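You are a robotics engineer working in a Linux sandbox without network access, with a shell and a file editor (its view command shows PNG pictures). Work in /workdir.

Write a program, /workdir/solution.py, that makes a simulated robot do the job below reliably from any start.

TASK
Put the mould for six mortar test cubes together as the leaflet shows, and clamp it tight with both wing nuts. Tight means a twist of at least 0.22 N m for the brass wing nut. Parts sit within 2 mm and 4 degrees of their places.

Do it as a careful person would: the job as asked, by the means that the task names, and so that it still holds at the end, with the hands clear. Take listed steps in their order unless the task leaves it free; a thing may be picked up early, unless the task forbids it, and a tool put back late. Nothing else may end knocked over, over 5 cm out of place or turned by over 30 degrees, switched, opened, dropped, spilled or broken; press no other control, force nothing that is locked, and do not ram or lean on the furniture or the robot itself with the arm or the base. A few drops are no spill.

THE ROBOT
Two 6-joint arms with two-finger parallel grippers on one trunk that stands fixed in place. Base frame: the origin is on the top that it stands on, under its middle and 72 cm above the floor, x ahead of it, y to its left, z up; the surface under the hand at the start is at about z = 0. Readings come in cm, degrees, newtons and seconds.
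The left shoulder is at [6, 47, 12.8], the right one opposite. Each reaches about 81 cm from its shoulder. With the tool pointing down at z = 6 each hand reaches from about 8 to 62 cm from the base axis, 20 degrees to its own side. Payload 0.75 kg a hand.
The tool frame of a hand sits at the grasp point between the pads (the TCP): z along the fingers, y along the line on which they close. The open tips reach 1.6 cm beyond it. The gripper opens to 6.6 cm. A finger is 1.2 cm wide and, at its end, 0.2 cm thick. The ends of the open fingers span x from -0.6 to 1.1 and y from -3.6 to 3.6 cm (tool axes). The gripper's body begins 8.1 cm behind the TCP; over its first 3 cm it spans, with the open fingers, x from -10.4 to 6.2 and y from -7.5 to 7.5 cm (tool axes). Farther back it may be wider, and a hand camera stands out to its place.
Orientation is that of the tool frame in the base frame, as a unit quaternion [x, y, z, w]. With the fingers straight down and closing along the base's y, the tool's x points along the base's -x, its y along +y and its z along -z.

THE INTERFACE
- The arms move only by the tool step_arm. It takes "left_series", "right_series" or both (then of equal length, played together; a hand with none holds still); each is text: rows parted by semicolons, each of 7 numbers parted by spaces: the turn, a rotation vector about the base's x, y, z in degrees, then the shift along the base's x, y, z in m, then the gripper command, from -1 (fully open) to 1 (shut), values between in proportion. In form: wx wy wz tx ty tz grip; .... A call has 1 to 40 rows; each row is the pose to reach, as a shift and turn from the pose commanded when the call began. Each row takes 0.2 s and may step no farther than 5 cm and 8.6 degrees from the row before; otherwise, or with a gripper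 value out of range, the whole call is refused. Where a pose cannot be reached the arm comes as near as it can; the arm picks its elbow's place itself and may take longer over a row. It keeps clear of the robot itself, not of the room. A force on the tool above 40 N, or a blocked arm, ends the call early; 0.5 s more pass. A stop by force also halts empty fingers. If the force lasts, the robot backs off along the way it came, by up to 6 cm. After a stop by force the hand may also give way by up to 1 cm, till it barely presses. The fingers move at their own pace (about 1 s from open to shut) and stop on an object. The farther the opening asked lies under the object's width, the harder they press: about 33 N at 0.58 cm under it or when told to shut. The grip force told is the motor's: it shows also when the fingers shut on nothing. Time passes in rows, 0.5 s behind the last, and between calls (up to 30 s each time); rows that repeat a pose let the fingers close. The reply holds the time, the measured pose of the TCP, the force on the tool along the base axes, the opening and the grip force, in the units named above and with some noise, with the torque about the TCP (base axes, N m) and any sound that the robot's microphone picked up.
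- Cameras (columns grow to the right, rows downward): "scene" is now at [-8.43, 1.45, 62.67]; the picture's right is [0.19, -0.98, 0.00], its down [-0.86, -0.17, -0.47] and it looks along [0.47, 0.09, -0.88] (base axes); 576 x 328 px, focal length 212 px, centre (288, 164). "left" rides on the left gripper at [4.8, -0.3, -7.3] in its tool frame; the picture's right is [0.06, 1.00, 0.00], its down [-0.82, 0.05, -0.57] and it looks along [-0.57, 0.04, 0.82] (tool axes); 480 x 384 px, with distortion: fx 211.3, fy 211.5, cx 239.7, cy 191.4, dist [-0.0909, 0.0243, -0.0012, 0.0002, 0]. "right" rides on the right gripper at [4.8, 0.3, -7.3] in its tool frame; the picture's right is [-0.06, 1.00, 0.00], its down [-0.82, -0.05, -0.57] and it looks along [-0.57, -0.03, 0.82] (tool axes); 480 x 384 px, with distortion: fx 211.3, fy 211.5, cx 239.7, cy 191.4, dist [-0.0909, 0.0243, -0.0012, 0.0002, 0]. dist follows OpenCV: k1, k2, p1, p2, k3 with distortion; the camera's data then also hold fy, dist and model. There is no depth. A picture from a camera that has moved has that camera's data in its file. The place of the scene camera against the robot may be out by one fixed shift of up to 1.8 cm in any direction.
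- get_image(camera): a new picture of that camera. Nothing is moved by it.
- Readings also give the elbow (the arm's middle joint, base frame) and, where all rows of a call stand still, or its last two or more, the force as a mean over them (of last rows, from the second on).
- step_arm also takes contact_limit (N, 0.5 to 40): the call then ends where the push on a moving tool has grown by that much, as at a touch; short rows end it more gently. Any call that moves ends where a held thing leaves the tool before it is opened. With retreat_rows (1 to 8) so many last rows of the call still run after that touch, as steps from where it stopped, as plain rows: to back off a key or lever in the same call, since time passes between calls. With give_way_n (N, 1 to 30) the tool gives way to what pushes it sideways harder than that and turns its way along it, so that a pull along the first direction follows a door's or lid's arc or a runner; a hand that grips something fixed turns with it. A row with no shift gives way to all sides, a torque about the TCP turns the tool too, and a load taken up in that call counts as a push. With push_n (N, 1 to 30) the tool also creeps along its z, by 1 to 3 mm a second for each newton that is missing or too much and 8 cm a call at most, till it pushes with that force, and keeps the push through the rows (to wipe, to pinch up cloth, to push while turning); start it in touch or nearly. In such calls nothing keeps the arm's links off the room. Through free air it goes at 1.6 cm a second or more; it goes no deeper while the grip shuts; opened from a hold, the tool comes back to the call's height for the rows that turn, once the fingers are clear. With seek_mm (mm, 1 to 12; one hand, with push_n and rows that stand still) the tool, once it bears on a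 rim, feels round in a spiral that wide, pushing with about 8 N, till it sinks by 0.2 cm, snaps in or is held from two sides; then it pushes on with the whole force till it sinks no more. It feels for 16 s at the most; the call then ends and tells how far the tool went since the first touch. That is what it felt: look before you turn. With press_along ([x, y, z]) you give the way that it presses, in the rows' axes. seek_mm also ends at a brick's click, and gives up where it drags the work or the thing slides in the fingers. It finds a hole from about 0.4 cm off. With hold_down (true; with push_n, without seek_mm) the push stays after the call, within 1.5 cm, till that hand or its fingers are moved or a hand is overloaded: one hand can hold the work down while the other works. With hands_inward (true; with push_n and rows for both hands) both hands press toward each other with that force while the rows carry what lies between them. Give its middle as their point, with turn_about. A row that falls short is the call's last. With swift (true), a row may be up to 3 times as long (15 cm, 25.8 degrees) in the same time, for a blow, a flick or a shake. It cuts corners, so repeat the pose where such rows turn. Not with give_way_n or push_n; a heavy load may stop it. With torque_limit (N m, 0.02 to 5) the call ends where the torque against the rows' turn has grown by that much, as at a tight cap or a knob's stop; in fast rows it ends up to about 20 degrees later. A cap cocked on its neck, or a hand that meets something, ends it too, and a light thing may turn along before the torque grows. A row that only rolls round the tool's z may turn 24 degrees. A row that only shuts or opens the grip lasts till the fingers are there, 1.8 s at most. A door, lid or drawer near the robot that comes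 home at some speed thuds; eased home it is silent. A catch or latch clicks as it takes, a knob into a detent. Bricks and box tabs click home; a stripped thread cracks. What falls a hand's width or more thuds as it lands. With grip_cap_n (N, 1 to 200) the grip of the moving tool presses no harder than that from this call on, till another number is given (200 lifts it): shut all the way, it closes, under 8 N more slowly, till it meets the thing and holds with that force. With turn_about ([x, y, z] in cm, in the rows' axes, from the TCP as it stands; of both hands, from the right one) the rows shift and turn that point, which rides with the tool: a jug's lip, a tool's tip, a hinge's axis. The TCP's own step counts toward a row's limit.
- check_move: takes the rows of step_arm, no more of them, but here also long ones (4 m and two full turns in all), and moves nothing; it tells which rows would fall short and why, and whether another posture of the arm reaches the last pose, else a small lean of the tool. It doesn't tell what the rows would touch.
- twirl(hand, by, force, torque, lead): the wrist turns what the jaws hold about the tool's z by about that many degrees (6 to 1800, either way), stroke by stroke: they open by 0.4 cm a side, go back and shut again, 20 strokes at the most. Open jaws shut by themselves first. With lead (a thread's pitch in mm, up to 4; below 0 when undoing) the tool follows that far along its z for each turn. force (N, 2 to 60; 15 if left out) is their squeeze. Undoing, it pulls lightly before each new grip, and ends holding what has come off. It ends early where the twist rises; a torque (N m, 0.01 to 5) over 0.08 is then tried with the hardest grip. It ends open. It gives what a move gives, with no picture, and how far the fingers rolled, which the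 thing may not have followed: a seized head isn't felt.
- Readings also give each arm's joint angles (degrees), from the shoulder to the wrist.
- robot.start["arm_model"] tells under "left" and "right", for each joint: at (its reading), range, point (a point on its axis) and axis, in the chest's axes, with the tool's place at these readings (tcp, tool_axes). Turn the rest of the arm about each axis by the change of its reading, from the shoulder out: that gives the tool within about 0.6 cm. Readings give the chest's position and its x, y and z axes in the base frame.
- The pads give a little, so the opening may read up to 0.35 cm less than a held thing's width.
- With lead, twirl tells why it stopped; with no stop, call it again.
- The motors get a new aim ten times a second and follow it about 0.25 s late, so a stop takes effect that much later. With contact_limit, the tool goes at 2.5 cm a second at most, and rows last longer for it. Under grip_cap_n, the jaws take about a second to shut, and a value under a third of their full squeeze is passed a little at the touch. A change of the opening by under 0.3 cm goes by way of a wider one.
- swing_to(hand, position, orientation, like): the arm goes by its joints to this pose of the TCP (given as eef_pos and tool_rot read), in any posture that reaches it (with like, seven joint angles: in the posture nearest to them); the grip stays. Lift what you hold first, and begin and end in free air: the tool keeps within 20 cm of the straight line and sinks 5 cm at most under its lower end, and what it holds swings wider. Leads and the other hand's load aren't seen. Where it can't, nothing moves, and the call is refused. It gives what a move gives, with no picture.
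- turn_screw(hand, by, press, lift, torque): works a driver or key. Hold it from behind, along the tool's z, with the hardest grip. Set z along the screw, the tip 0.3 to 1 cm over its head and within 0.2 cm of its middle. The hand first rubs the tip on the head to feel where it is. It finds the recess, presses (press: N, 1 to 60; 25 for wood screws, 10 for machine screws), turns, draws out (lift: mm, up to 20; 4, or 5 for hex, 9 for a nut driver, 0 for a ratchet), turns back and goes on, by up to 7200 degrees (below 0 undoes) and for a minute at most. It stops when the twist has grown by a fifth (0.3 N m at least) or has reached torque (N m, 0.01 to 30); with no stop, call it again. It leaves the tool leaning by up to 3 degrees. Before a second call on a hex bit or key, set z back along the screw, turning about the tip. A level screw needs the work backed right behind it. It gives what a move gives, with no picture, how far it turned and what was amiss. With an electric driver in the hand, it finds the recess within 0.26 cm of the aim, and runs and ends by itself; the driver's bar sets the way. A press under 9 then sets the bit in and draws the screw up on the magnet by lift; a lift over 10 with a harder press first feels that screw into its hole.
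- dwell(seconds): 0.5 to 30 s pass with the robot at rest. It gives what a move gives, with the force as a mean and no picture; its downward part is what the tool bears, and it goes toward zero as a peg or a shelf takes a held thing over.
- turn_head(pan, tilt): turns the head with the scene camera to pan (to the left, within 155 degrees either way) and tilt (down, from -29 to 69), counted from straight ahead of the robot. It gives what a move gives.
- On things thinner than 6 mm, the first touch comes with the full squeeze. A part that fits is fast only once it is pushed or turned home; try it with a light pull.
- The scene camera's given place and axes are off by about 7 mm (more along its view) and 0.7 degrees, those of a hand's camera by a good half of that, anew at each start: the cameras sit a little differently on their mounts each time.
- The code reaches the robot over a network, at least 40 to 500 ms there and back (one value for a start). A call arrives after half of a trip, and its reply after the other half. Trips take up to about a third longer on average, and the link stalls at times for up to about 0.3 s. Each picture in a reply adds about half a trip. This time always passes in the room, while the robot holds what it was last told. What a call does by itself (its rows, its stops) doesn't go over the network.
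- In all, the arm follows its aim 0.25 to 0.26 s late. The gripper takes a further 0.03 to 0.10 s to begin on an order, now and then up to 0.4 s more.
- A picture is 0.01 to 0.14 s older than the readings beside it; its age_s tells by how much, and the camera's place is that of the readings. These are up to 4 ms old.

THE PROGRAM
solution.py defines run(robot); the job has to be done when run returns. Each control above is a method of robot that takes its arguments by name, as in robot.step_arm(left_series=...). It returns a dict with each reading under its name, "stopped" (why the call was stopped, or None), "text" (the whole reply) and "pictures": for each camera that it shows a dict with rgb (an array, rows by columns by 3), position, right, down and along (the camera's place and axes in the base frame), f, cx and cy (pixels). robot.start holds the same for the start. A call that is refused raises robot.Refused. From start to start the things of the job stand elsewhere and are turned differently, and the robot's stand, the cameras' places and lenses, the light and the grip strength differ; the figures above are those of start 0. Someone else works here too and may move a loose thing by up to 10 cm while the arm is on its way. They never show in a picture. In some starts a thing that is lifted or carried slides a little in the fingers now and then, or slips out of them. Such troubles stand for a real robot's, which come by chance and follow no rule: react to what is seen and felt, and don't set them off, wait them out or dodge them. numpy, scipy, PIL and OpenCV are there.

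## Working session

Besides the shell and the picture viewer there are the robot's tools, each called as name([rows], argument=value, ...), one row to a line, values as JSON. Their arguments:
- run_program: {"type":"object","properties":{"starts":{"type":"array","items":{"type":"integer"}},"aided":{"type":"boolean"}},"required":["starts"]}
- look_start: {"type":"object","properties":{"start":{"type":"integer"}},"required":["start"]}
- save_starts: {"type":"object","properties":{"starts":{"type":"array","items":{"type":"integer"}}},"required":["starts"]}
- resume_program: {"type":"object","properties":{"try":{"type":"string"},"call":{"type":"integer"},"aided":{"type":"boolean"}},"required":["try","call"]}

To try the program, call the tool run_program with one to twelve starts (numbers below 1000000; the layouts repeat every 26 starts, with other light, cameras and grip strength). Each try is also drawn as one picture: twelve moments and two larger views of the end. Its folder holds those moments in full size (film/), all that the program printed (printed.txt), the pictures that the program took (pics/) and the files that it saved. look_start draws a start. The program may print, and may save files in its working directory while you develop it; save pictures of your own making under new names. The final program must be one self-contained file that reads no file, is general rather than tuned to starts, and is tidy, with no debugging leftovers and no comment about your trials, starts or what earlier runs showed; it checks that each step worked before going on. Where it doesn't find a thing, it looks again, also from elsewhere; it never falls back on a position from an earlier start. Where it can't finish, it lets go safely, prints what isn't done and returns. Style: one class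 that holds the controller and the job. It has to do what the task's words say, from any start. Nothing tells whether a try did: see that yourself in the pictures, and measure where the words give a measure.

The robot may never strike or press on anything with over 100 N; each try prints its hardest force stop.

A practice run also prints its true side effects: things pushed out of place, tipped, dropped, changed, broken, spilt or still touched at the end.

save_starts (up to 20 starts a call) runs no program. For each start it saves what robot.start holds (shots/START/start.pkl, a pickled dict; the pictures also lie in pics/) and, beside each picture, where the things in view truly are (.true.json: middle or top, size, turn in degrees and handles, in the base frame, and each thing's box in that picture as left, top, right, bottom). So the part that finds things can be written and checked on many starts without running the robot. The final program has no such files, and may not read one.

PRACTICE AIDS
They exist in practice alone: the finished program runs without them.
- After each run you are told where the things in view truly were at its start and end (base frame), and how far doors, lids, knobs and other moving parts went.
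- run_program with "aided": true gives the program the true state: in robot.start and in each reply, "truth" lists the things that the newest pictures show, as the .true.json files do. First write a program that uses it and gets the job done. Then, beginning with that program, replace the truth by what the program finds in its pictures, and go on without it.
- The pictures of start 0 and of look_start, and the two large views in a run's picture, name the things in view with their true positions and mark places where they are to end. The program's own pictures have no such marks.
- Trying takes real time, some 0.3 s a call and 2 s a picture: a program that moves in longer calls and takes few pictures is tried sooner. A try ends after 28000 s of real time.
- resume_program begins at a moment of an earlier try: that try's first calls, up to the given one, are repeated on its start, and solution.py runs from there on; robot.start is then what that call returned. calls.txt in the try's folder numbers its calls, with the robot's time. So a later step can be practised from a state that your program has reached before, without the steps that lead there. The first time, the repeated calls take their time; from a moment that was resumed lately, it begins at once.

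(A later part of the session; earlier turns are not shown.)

```bash
cd /workdir; wc -l src/*.py; cat src/p1_geometry.py
```

```text
  520 src/p1_geometry.py
  427 src/p2_core.py
  158 src/p3_motion.py
  642 src/p4_job.py
 1747 total
"""Put the mould for six mortar cubes together and clamp it with both wing nuts.

Lengths are in cm and angles in radians unless a name says otherwise.  One Kalman filter holds the
poses of the parts, the errors of the joints and the mounts of the cameras; it is fed by fitting the
edges of the parts' models to the pictures.  A part's frame has its origin in the middle of its foot,
x across the mould, y along it and z up.
"""
from contextlib import suppress
from itertools import combinations, islice, product
from types import SimpleNamespace as Record

import cv2
import numpy as np
from scipy.spatial import ConvexHull, cKDTree
from scipy.spatial.transform import Rotation

DEG = np.pi / 180
X, Y, Z = np.eye(3)
SAME = np.eye(4)


# ---------------------------------------------------------------------------- poses

def unit(v):
    return v / np.maximum(np.linalg.norm(v, axis=-1, keepdims=True), 1e-9)


def frame(rotation, place=(0, 0, 0)):
    pose = np.eye(4)
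    pose[:3, :3], pose[:3, 3] = rotation, place
    return pose


def turn(vector):
    return cv2.Rodrigues(np.asarray(vector, float))[0]


def turn_vector(rotation):
    return Rotation.from_matrix(rotation).as_rotvec()


def spin(vector):
    return frame(turn(vector))


def level(x=0.0, y=0.0, z=0.0, yaw=0.0):
    return frame(turn(yaw * Z), (x, y, z))


def both_ways(x, y, z):
    return [level(x, y, z), level(x, y, z, np.pi)]


def about(point, vector):
    """A turn about an axis through a point."""
    return level(*point) @ spin(vector) @ level(*-point)


def nudge(step):
    return frame(turn(step[3:]), step[:3])


def inverse(pose):
    return frame(pose[:3, :3].T, -pose[:3, :3].T @ pose[:3, 3])


def apply(pose, points):
    return points @ pose[:3, :3].T + pose[:3, 3]


def gap(goal, pose):
    """Shift and turn, along the base axes, that take pose to goal."""
    return np.r_[goal[:3, 3] - pose[:3, 3], turn_vector(goal[:3, :3] @ pose[:3, :3].T)]


def adjoint(pose):
    """Takes a small step in the pose's own axes to a twist about the base origin."""
    result = np.zeros((6, 6))
    result[:3, :3] = result[3:, 3:] = pose[:3, :3]
    result[:3, 3:] = np.cross(pose[:3, 3], pose[:3, :3].T).T
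    return result


def heading(pose):
    return np.arctan2(pose[1, 0] - pose[0, 1], pose[0, 0] + pose[1, 1])


def tilt_of(tool):
    """How far a tool leans from pointing straight down, in degrees."""
    return np.arccos(np.clip(-tool[2, 2], -1, 1)) / DEG


def wrap(angle):
    return (angle + np.pi) % (2 * np.pi) - np.pi


def ramp(value, low, high):
    return np.clip((value - low) / (high - low), 0, 1)


DOWN = spin(np.pi * Y)
CUBE_TURNS = Rotation.create_group('O').as_matrix()


def hand_at(place, yaw, lean=0.0):
    """A tool pose: its camera looks towards yaw, and its fingers lean that way from straight down."""
    return level(*place, yaw) @ spin(-lean * Y) @ DOWN


# ---------------------------------------------------------------------------- shapes

EDGE, HOLE, ROD = range(3)


def edge(a, b, face, other_face, kind=EDGE, radius=0.0):
    """Rows of point, direction, both faces' normals, radius, kind and spacing along one edge."""
    a, b = np.asarray(a, float), np.asarray(b, float)
    length = np.linalg.norm(b - a)
    count = max(1, round(length / 0.2 - 0.8))
    return [np.r_[a + (b - a) * (k + 1) / (count + 1), unit(b - a), face, other_face, radius, kind, length / count]
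            for k in range(count)]


def ring(centre, radius, kind=EDGE):
    rows = []
    for angle in np.arange(14) * np.pi / 7:
        out = turn(angle * Z) @ X
        rows.append(np.r_[centre + radius * out, np.cross(Z, out), Z, -out if kind == HOLE else out,
                          0, kind, radius * np.pi / 7])
    return [rows]


def rod(x, y, low, high, radius, kind=ROD):
    return [edge((x, y, low), (x, y, high), Z, Z, kind, side * radius) for side in (1, -1)]


def prism(outline, low, high, axes=np.eye(3), foot=True):
    """Edges of an anticlockwise outline drawn out from low to high along the third of the axes."""
    corners = np.c_[outline, np.zeros(len(outline))]
    along = unit(np.roll(corners, -1, 0) - corners)
    convex = np.cross(along, np.roll(along, -1, 0))[:, 2] > 0
    corners, normals, up = corners @ axes, np.cross(along, Z) @ axes, axes[2]
    edges = []
    for i in range(len(corners)):
        j = (i + 1) % len(corners)
        edges.append(edge(corners[i] + high * up, corners[j] + high * up, up, normals[i]))
        if foot:
            edges.append(edge(corners[i] + low * up, corners[j] + low * up, -up, normals[i]))
            if convex[i]:
                edges.append(edge(corners[j] + low * up, corners[j] + high * up, normals[i], normals[j]))
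    return edges


def rectangle(x, y):
    return [(-x, -y), (x, -y), (x, y), (-x, y)]


def box(low, high):
    return np.array(list(product(*zip(low, high))), float)


def block(x, y, high, low=0.0, at=(0, 0)):
    return box((-x, -y, low), (x, y, high)) + (*at, 0)


def shape(colour, edges, solids, blocks=(), halo=-0.015):
    """Edges to fit, convex solids that take up room and hide what is behind them, and blocks to search for."""
    rows = np.array([np.r_[row, number] for number, rows in enumerate(edges) for row in rows]).reshape(-1, 16)
    hulls = [ConvexHull(corners) for corners in solids]
    planes = [np.unique(hull.equations.round(5), axis=0) for hull in hulls]
    most = max(len(p) for p in planes)
    cloud = [np.linspace(a, b, int(np.linalg.norm(b - a) / 0.4) + 2)
             for hull in hulls for facet in hull.simplices for a, b in combinations(hull.points[np.sort(facet)], 2)]
    corners = np.vstack(solids)
    return Record(colour=colour, point=rows[:, :3], along=rows[:, 3:6], face=rows[:, 6:9], other_face=rows[:, 9:12],
                  radius=rows[:, 12], kind=rows[:, 13], spacing=rows[:, 14], number=rows[:, 15], halo=halo,
                  planes=np.array([np.resize(p, (most, 4)) for p in planes]), cloud=np.unique(np.vstack(cloud), axis=0),
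                  corners=corners, low=corners.min(0), high=corners.max(0), middle=(corners.min(0) + corners.max(0)) / 2,
                  half=np.ptp(corners, axis=0) / 2, blocks=blocks)


PLATE_TOP, WALL_HEIGHT, STUD_TOP, PIN_TOP = 1.0, 5.0, 8.1, 2.6
STUD_Y, WALL_X, YOKE_FOOT = 10.8, 6.2, 5.2
GROOVES = (-8.4, -2.8, 2.8, 8.4)
RACK_PLACES = list(product((-4.3, 4.3), (-6.3, -2.1, 2.1, 6.3)))
RACK_FLOOR = 0.4
UPRIGHT = np.array([X, Z, -Y])


def plate_shape():
    edges = prism(rectangle(8.17, 13.47), 0, 0.96, foot=False)
    solids = [block(8.2, 13.5, 0.96)]
    for side in (1, -1):
        edges += rod(0, side * STUD_Y, 1.8, 7.8, 0.4)
        solids.append(block(0.3, 0.3, 8.0, at=(0, side * STUD_Y)))
        for x, y in ((0, 5.6), (WALL_X, STUD_Y), (-WALL_X, STUD_Y)):
            edges += rod(x, side * y, 1.2, 2.3, 0.245)
            solids.append(block(0.17, 0.17, PIN_TOP, at=(x, side * y)))
    return shape('grey', edges, solids, [block(8.2, 13.5, PLATE_TOP)])


def wall_shape(colour, half, hole, both_sides):
    """A wall whose grooves face +x, or both ways."""
    side = [(0.6, -half)]
    for y in GROOVES:
        side += [(0.6, y - 0.34), (0.3, y - 0.34), (0.3, y + 0.34), (0.6, y + 0.34)]
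    side.append((0.6, half))
    outline = side + ([(-x, -y) for x, y in side] if both_sides else [(-0.6, half), (-0.6, -half)])
    edges = prism(outline, 0, WALL_HEIGHT)
    for y in (hole, -hole):
        edges += ring(y * Y + WALL_HEIGHT * Z, 0.29, HOLE)
    solids = [box((-0.3 if both_sides else -0.6, -half, 0), (0.3, half, WALL_HEIGHT))]
    solids += [box((-0.6, side[i][1], 0), (0.6, side[i + 1][1], WALL_HEIGHT)) for i in range(0, 17, 4)]
    return shape(colour, edges, solids, [block(0.6, half, WALL_HEIGHT)])


def partition_shape():
    """A slab whose top and foot are chamfered all round."""
    chamfer, edges = 0.125, []
    corners = np.c_[rectangle(2.75, 0.3), np.zeros(4)]
    inner = corners - chamfer * np.sign(corners)
    for i, (out, last_out) in enumerate(((-X, Y), (-Y, -X), (X, -Y), (Y, X))):
        edges.append(edge(corners[i - 1] + chamfer * Z, corners[i - 1] + (5 - chamfer) * Z, out, last_out))
        for up, end in ((Z, 5 * Z), (-Z, 0 * Z)):
            edges.append(edge(inner[i - 1] + end, inner[i] + end, up, unit(up + out)))
            edges.append(edge(corners[i - 1] + end - chamfer * up, corners[i] + end - chamfer * up, out, unit(up + out)))
    solid = np.vstack([block(2.75, 0.3, 5 - chamfer, chamfer), block(2.75 - chamfer, 0.3 - chamfer, 5)])
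    return shape('shiny', edges, [solid], [block(2.75, 0.3, 5.0)])


def rack_shape():
    return shape('grey', [], [block(8, 8, 1.6)], [block(2.75, 0.3, 5.4, 1.6, at) for at in RACK_PLACES])


def yoke_shape():
    outline = [(-7.6, 0), (-6.9, 0), (-6.9, 0.8), (6.9, 0.8), (6.9, 0), (7.6, 0), (7.6, 1.8), (-7.6, 1.8)]
    solids = [block(7.6, 1.2, 1.8, 0.8)] + [block(0.35, 1.2, 1.8, at=(x, 0)) for x in (7.25, -7.25)]
    return shape('red', prism(outline, -1.2, 1.2, UPRIGHT) + ring(1.8 * Z, 0.47, HOLE), solids, solids[:1])


def nut_shape():
    wing = [(0.65, 0.4), (2.0, 1.25), (2.0, 2.03), (1.71, 2.28), (1.13, 2.28), (0.6, 1.13)]
    edges = ring(1.13 * Z, 0.8) + ring(1.13 * Z, 0.425, HOLE) + rod(0, 0, 0, 1.13, 0.8, EDGE)
    solids = [np.array([turn(k * np.pi / 5 * Z) @ (0.8, 0, z) for k in range(10) for z in (0, 1.13)])]
    for axes in (UPRIGHT, UPRIGHT * (-1, -1, 1)):
        edges += prism(wing, -0.2, 0.2, axes)
        solids.append(np.array([(*corner, side) for corner in wing for side in (0.2, -0.2)]) @ axes)
    blocks = [block(0.7, 0.7, 1.13)] + [block(0.55, 0.25, 2.2, 0.9, (x, 0)) for x in (1.45, -1.45)]
    return shape('brass', edges, solids, blocks)


def finger_shape(side):
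    """One finger in the tool's axes, with its pad at y = 0."""
    mirror = np.array([1, side, 1])
    outlines = [((-0.195, 0.018, 1.35), (-2.139, 0.559, -4.0), (-1, -1, 0)),
                ((-0.15, -0.007, 1.518), (0.70, -0.008, 1.622), (0, 0, 1)),
                ((0.94, 0.323, 1.3), (1.792, 2.207, -3.0), (0.5, 1, 0))]
    edges = [edge(a * mirror, b * mirror, unit(out * mirror), -unit(out * mirror)) for a, b, out in outlines]
    blade = [(-0.2, 0, 1.52), (-0.2, 0.2, 1.52), (0.75, 0, 1.62), (0.75, 0.2, 1.62), (0.95, 0, 1.3), (0.95, 0.32, 1.3),
             (-3.25, 0.85, -7), (-3.05, 2.25, -7), (1.8, 2.25, -2.95), (2.05, 0.35, -3.5), (1.9, 2.85, -7)]
    knuckle = [(1.7, 2.2, -2.9), (2.1, 0.35, -3.6), (3.1, 0.6, -4.9), (3.2, 2.0, -4.7), (1.9, 3.3, -4.7),
               (3.3, 3.1, -5.6), (3.2, 0.7, -6.6), (-1.9, 4.9, -7.5), (2.9, 3.9, -7), (-1.9, 0.9, -7.5)]
    return shape('black', edges, [np.array(blade) * mirror, np.array(knuckle) * mirror], halo=0.14)


SHAPES = {'plate': plate_shape(), 'rack': rack_shape(), 'partition': partition_shape(), 'yoke': yoke_shape(),
          'nut': nut_shape(), 'middle wall': wall_shape('green', 9.5, 5.6, True),
          'outer wall': wall_shape('blue', 12.0, STUD_Y, False)}
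FINGERS = {side: finger_shape(side) for side in (1, -1)}
GRIPPER = shape('black', [], [box((-3.5, -7.5, -22), (6.2, 7.5, -8.1)), box((-10.4, -2.5, -20), (0, 2.5, -8.1)),
                              box((3.5, -2.2, -8.1), (6.2, 2.2, -7))])
TRUNK = shape('black', [], [block(4, 4, 30), block(6, 6, 13, at=(6, 47)), block(6, 6, 13, at=(6, -47))])


def hand_bodies(tool, opening):
    return [(FINGERS[side], tool @ level(y=side * opening / 2)) for side in (1, -1)] + [(GRIPPER, tool)]


def cloud_of(bodies):
    return np.vstack([apply(pose, body.cloud) for body, pose in bodies])


def room(bodies, others):
    """About the least distance, up to 1.5, between two sets of shapes at their poses."""
    least = 1.5
    for solid, points in ((bodies, cloud_of(others)), (others, cloud_of(bodies))):
        for body, pose in solid:
            local = apply(inverse(pose), points)
            local = local[(np.abs(local - body.middle) < body.half + least).all(1)]
            heights = np.tensordot(local, body.planes[..., :3], (1, 2)) + body.planes[..., 3]
            least = heights.max(-1).min(initial=least)
    return least


# ---------------------------------------------------------------------------- pictures

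def camera_frame(data):
    axes = np.array([data['right'], data['down'], data['along']]).T
    return frame(Rotation.from_matrix(axes).as_matrix(), data['position'])


def project(lens, points):
    """Pixels of points given in the camera's axes."""
    depth = np.maximum(points[..., 2], 0.3)
    x, y = points[..., 0] / depth, points[..., 1] / depth
    k1, k2, p1, p2 = lens.distortion[:4]
    r2 = np.minimum(x * x + y * y, 4)
    scale = 1 + k1 * r2 + k2 * r2 * r2
    return np.stack([lens.fx * (x * scale + 2 * p1 * x * y + p2 * (r2 + 2 * x * x)) + lens.cx,
                     lens.fy * (y * scale + 2 * p2 * x * y + p1 * (r2 + 2 * y * y)) + lens.cy], -1)


def ground(lens, camera, pixels, height):
    """Where the rays of pixels meet a level plane."""
    matrix = np.array([[lens.fx, 0, lens.cx], [0, lens.fy, lens.cy], [0, 0, 1]])
    flat = cv2.undistortPoints(np.asarray(pixels, float).reshape(-1, 1, 2), matrix, lens.distortion)[:, 0]
    rays = np.c_[flat, np.ones(len(flat))] @ camera[:3, :3].T
    return camera[:3, 3] + rays * ((height - camera[2, 3]) / np.minimum(rays[:, 2], -1e-3))[:, None]


def sample(image, pixels, method=cv2.INTER_LINEAR):
    pixels = pixels.astype(np.float32)
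    return cv2.remap(image, pixels[..., 0], pixels[..., 1], method, borderMode=cv2.BORDER_REPLICATE)


def hidden(body, eye, points):
    """Which points a shape hides from the eye, all in the shape's frame."""
    with np.errstate(all='ignore'):
        near, far = (body.low - 0.2 - eye) / (points - eye), (body.high + 0.2 - eye) / (points - eye)
        result = np.minimum(near, far).max(1).clip(0) < np.maximum(near, far).min(1).clip(None, 1)
        normals, offsets = body.planes[..., :3], body.planes[..., 3] - body.halo
        start, end = normals @ eye + offsets, np.tensordot(points[result], normals, (1, 2)) + offsets
        crossing = start / (start - end)
    enters = np.where(start > 0, np.where(end < 0, crossing, 2), 0).max(-1)
    leaves = np.where((start <= 0) & (end > 0), crossing, 1).min(-1)
    result[result] = (enters < leaves).any(-1)
    return result


def chroma(rgb):
    logs = np.log(np.maximum(rgb, 0) + 12.0)
    return logs[..., ::2] - logs[..., 1:2]


def likeness(colour, rgb, table):
    """From 0 to 1: how well pixels have a named colour, judged against the table's chroma."""
    if colour == 'black':
        return ramp(rgb.max(-1), 95, 65)
    red, blue = np.moveaxis(chroma(rgb) - table, -1, 0)
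    if colour == 'blue':
        return ramp(blue - red, 0.48, 0.7) * ramp(blue, 0.15, 0.3)
    if colour == 'green':
        return ramp(-red - blue, 0.12, 0.35) * ramp(-red, 0.12, 0.25)
    if colour == 'red':
        return ramp(red + 0.5 * blue, 0.22, 0.45) * ramp(red, 0.2, 0.35)
    if colour == 'shiny':
        return ramp(np.abs(blue - red - 0.15), 0.55, 0.4) * ramp(red + blue, -0.35, -0.2) * ramp(rgb.max(-1), 35, 60)
    if colour == 'bright':
        return likeness('grey', rgb, table) * ramp(rgb.max(-1) / np.median(rgb[rgb.max(-1) > 70].max(-1)), 0.6, 0.85)
    if colour == 'brass':
        return ramp(-blue, 0.1, 0.28) * ramp(red, -0.2, -0.08) * ramp(red, 0.6, 0.45)
    return ramp(blue - red, 0.05, 0.17) * ramp(blue - red, 0.7, 0.5) * ramp(blue, -0.02, 0.05)


def contrast(view, blocks, rotations, origins):
    """For each pose: by how much the view's mask is stronger inside the blocks' outline than outside."""
    points, inner, outer, faces = [], [], [], []
    for corners in blocks:
        middle, half = corners.mean(0), np.ptp(corners, axis=0) / 2
        for i, j, k in ((0, 1, 2), (0, 2, 1), (1, 2, 0)):
            count = int(np.ceil(half[k] / 1.3))
            for a, b, step in product((1, -1), (1, -1), (np.arange(count) + 0.5) * 2 / count - 1):
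                pair = np.array([a * np.eye(3)[i], b * np.eye(3)[j]])
                points.append(middle + (pair.sum(0) + step * np.eye(3)[k]) * half)
                inner.append(points[-1] - pair.sum(0) * np.minimum(half * 0.9, 0.6))
                outer.append(points[-1] + pair.sum(0) * min(0.8, 0.4 + half[:2].min() / 2))
                faces.append(pair * half[k] / count)
    eyes = np.einsum('nji,nj->ni', rotations, view.camera[:3, 3] - origins)
    facing = np.einsum('mfi,nmi->nmf', faces, eyes[:, None] - points)
    weight = (facing[..., 0] * facing[..., 1] < 0) * np.abs(faces).sum((1, 2))
    turned = np.swapaxes(view.camera[:3, :3].T @ rotations, 1, 2)
    offset = ((origins - view.camera[:3, 3]) @ view.camera[:3, :3])[:, None]
    inside, outside = (sample(view.mask, project(view.lens, np.array(p) @ turned + offset)) for p in (inner, outer))
    return ((inside - 0.7 * outside) * weight).sum(1) / (weight.sum(1) + 1e-9)


def distinct(scores, features, apart, count=14):
    """Indices of the best scores whose features lie apart."""
    best, left = [], np.argsort(-scores)
    while len(left) and len(best) < count:
        best.append(left[0])
        left = left[np.linalg.norm(features[left] - features[left[0]], axis=1) > apart]
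    return best


def edge_peaks(picture, marks, reach):
    """Offsets in pixels along each mark's normal, and how much like the expected edge each one looks."""
    steps = np.arange(-reach - 2, reach + 2.1, 0.5)
    lines = marks.pixel[:, None] + steps[:, None] * marks.normal[:, None]
    sideways = marks.normal[:, None, ::-1] * (1, -1)
    colours = sum(sample(picture.image, lines + k * sideways, cv2.INTER_CUBIC) for k in (-1, 0, 1)) / 3
    change = colours[:, 4:-2] - colours[:, 2:-4]
    light = change.mean(2)
    size = np.sqrt(light ** 2 + 6 * change.var(2))
    before, here, after = size[:, :-2], size[:, 1:-1], size[:, 2:]
    peak = (here > before) & (here >= after)
    offsets = steps[4:-4] + peak * 0.25 * (before - after) / np.minimum(before - 2 * here + after, -1e-6)
    strength = (here / (colours[:, 4:-4].mean(2) + 25)) ** 2
    scores = peak * strength / (strength + 0.07 ** 2)
    scores[(marks.kind[:, None] != EDGE) & (light[:, 1:-1] > 0)] *= 0.05
    for colour in set(marks.colour):
        rows = marks.colour == colour
        match = likeness(colour, colours[rows], picture.table)
        scores[rows] *= 0.05 + 0.95 * np.maximum(match[:, :-8], match[:, 2:-6])
    return offsets, scores


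def best_guess(spread, scores, reach, random):
    """The standard normal vector z for which the pixel offsets spread @ z meet most edges."""
    values, vectors = np.linalg.eigh(spread.T @ spread / len(spread))
    values, vectors = values[-6:], vectors[:, -6:]
    spread = spread @ vectors
    mean, covariance = np.zeros(6), np.diag(1 / (1 / 1.7 + values / (0.6 * reach) ** 2))
    rows = np.arange(len(spread)) * (scores.shape[1] + 2)
    for blur in np.geomspace(max(1.2, reach / 7), 1.0, 7):
        field = cv2.GaussianBlur(scores.astype(np.float32), (8 * int(2 * blur) + 1, 1), 2 * blur) * 5 * blur
        field = np.log(np.pad(field.clip(0, 1), ((0, 0), (1, 1)), constant_values=0.1) + 0.3).ravel()
        tries = random.multivariate_normal(mean, covariance, 1200)
        columns = np.clip((tries @ spread.T + reach) * 2 + 1.5, 0, scores.shape[1] + 1).astype(int)
        merit = field[rows + columns].sum(1) * min(0.5, 60 / len(rows)) - 0.5 * (tries ** 2).sum(1)
        best = tries[np.argsort(-merit)[:50]]
        mean, covariance = best[:12].mean(0), np.cov(best.T) * 1.4
    return vectors @ mean


def nearest_edges(offsets, scores, expected, width):
    """For each mark the offset of the edge near the expected one, and the trust in it from 0 to 1."""
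    weights = scores * np.exp(-0.5 * ((offsets - expected[:, None]) / width) ** 2)
    total = weights.sum(1) + 1e-9
    return (weights * offsets).sum(1) / total, total / (total + 0.1)


def condition(mean, covariance, rows, values, weights):
    """A Gaussian's mean and covariance given rows @ state = values, each with the weight 1 / variance."""
    weighted = rows.T * weights
    covariance = np.linalg.solve(np.eye(len(mean)) + covariance @ (weighted @ rows), covariance)
    covariance = (covariance + covariance.T) / 2
    return mean + covariance @ (weighted @ (values - rows @ mean)), covariance


# ---------------------------------------------------------------------------- arms

JOINTS = [0, 1, 3, 4, 5, 6]
DEAD_BAND = np.array([0.15, 1.1, 0.32, 0.11, 0.19, 0.17]) * DEG
WRIST_LENGTH, WRIST_REACH = 19.97, 57.0


def forward(arm, joints):
    """The tool's pose at these joint angles, and each joint's twist about the base origin."""
    pose, points, axes = SAME, [], []
    for point, axis, angle in zip(arm.points, arm.axes, joints - arm.home):
        points.append(apply(pose, point))
        axes.append(pose[:3, :3] @ axis)
        rotation = turn(axis * angle)
        pose = pose @ frame(rotation, point - rotation @ point)
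    return pose @ arm.home_tool, np.c_[np.cross(points, axes), axes].T


def tool_jacobian(pose, twists):
    return np.vstack([twists[:3] + np.cross(twists[3:].T, pose[:3, 3]).T, twists[3:]])


def backward(arm, goal, joints):
    """Joint angles, found from the given ones, that bring the tool as near to goal as it can come."""
    scale = np.repeat([1.0, 20.0], 3)
    for _ in range(25):
        pose, twists = forward(arm, joints)
        jacobian = tool_jacobian(pose, twists) * scale[:, None]
        step = np.linalg.solve(jacobian.T @ jacobian + 0.3 * np.eye(6), jacobian.T @ (gap(goal, pose) * scale))
        joints = joints + step / max(1.0, np.abs(step).max() / 0.4)
        if np.abs(step).max() < 2e-4:
            break
    return joints


def wrist_from_shoulder(arm, pose):
    return pose[:3, 3] - WRIST_LENGTH * pose[:3, 2] - arm.shoulder


def bearing(arm, pose):
    """The way in which the arm points when the tool has this pose."""
    return np.arctan2(*wrist_from_shoulder(arm, pose)[1::-1])


def hand_angles(arm, pose):
    """The tool's yaw, counted within half a turn of the arm's bearing, and its tilt vector."""
    upright = pose @ DOWN
    yaw = bearing(arm, pose) + wrap(heading(upright) - bearing(arm, pose))
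    return yaw, turn_vector(turn(-yaw * Z) @ upright[:3, :3])


def within_limits(arm, pose):
    """Whether the arm's usual posture gives this tool pose, clear of the joints' ends and of a straight wrist."""
    swing = bearing(arm, pose) - bearing(arm, arm.home_tool)
    twist = hand_angles(arm, pose)[0] - hand_angles(arm, arm.home_tool)[0] - swing
    joints = backward(arm, pose, arm.home + np.r_[swing, 0, 0, 0, 0, twist] * np.sign(arm.axes[:, 2]))
    return (np.abs(gap(pose, forward(arm, joints)[0])).max() < 0.05 and joints[4] > 18 * DEG and abs(joints[3]) < 2.0
            and (np.abs(joints - arm.limits.mean(1)) < np.ptp(arm.limits, axis=1) / 2 - 7 * DEG).all())


def line(arm, start, goal, pace):
    """Tool poses for the rows of a straight move that starts and ends gently."""
    (yaw, tilt), (last_yaw, last_tilt) = hand_angles(arm, start), hand_angles(arm, goal)
    shift = goal[:3, 3] - start[:3, 3]
    turning = np.hypot(last_yaw - yaw, np.linalg.norm(last_tilt - tilt))
    count = int(np.ceil(max(np.linalg.norm(shift) / pace, turning / (6.5 * DEG), 0.5)))
    speeds = np.r_[0.3, 0.7, np.ones(count - 1), 0.65, 0.35, 0.12] if count > 1 else np.array([0.7, 0.3])
    return [level(*start[:3, 3] + part * shift, yaw + part * (last_yaw - yaw))
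            @ spin(tilt + part * (last_tilt - tilt)) @ DOWN for part in np.cumsum(speeds) / speeds.sum()]
```

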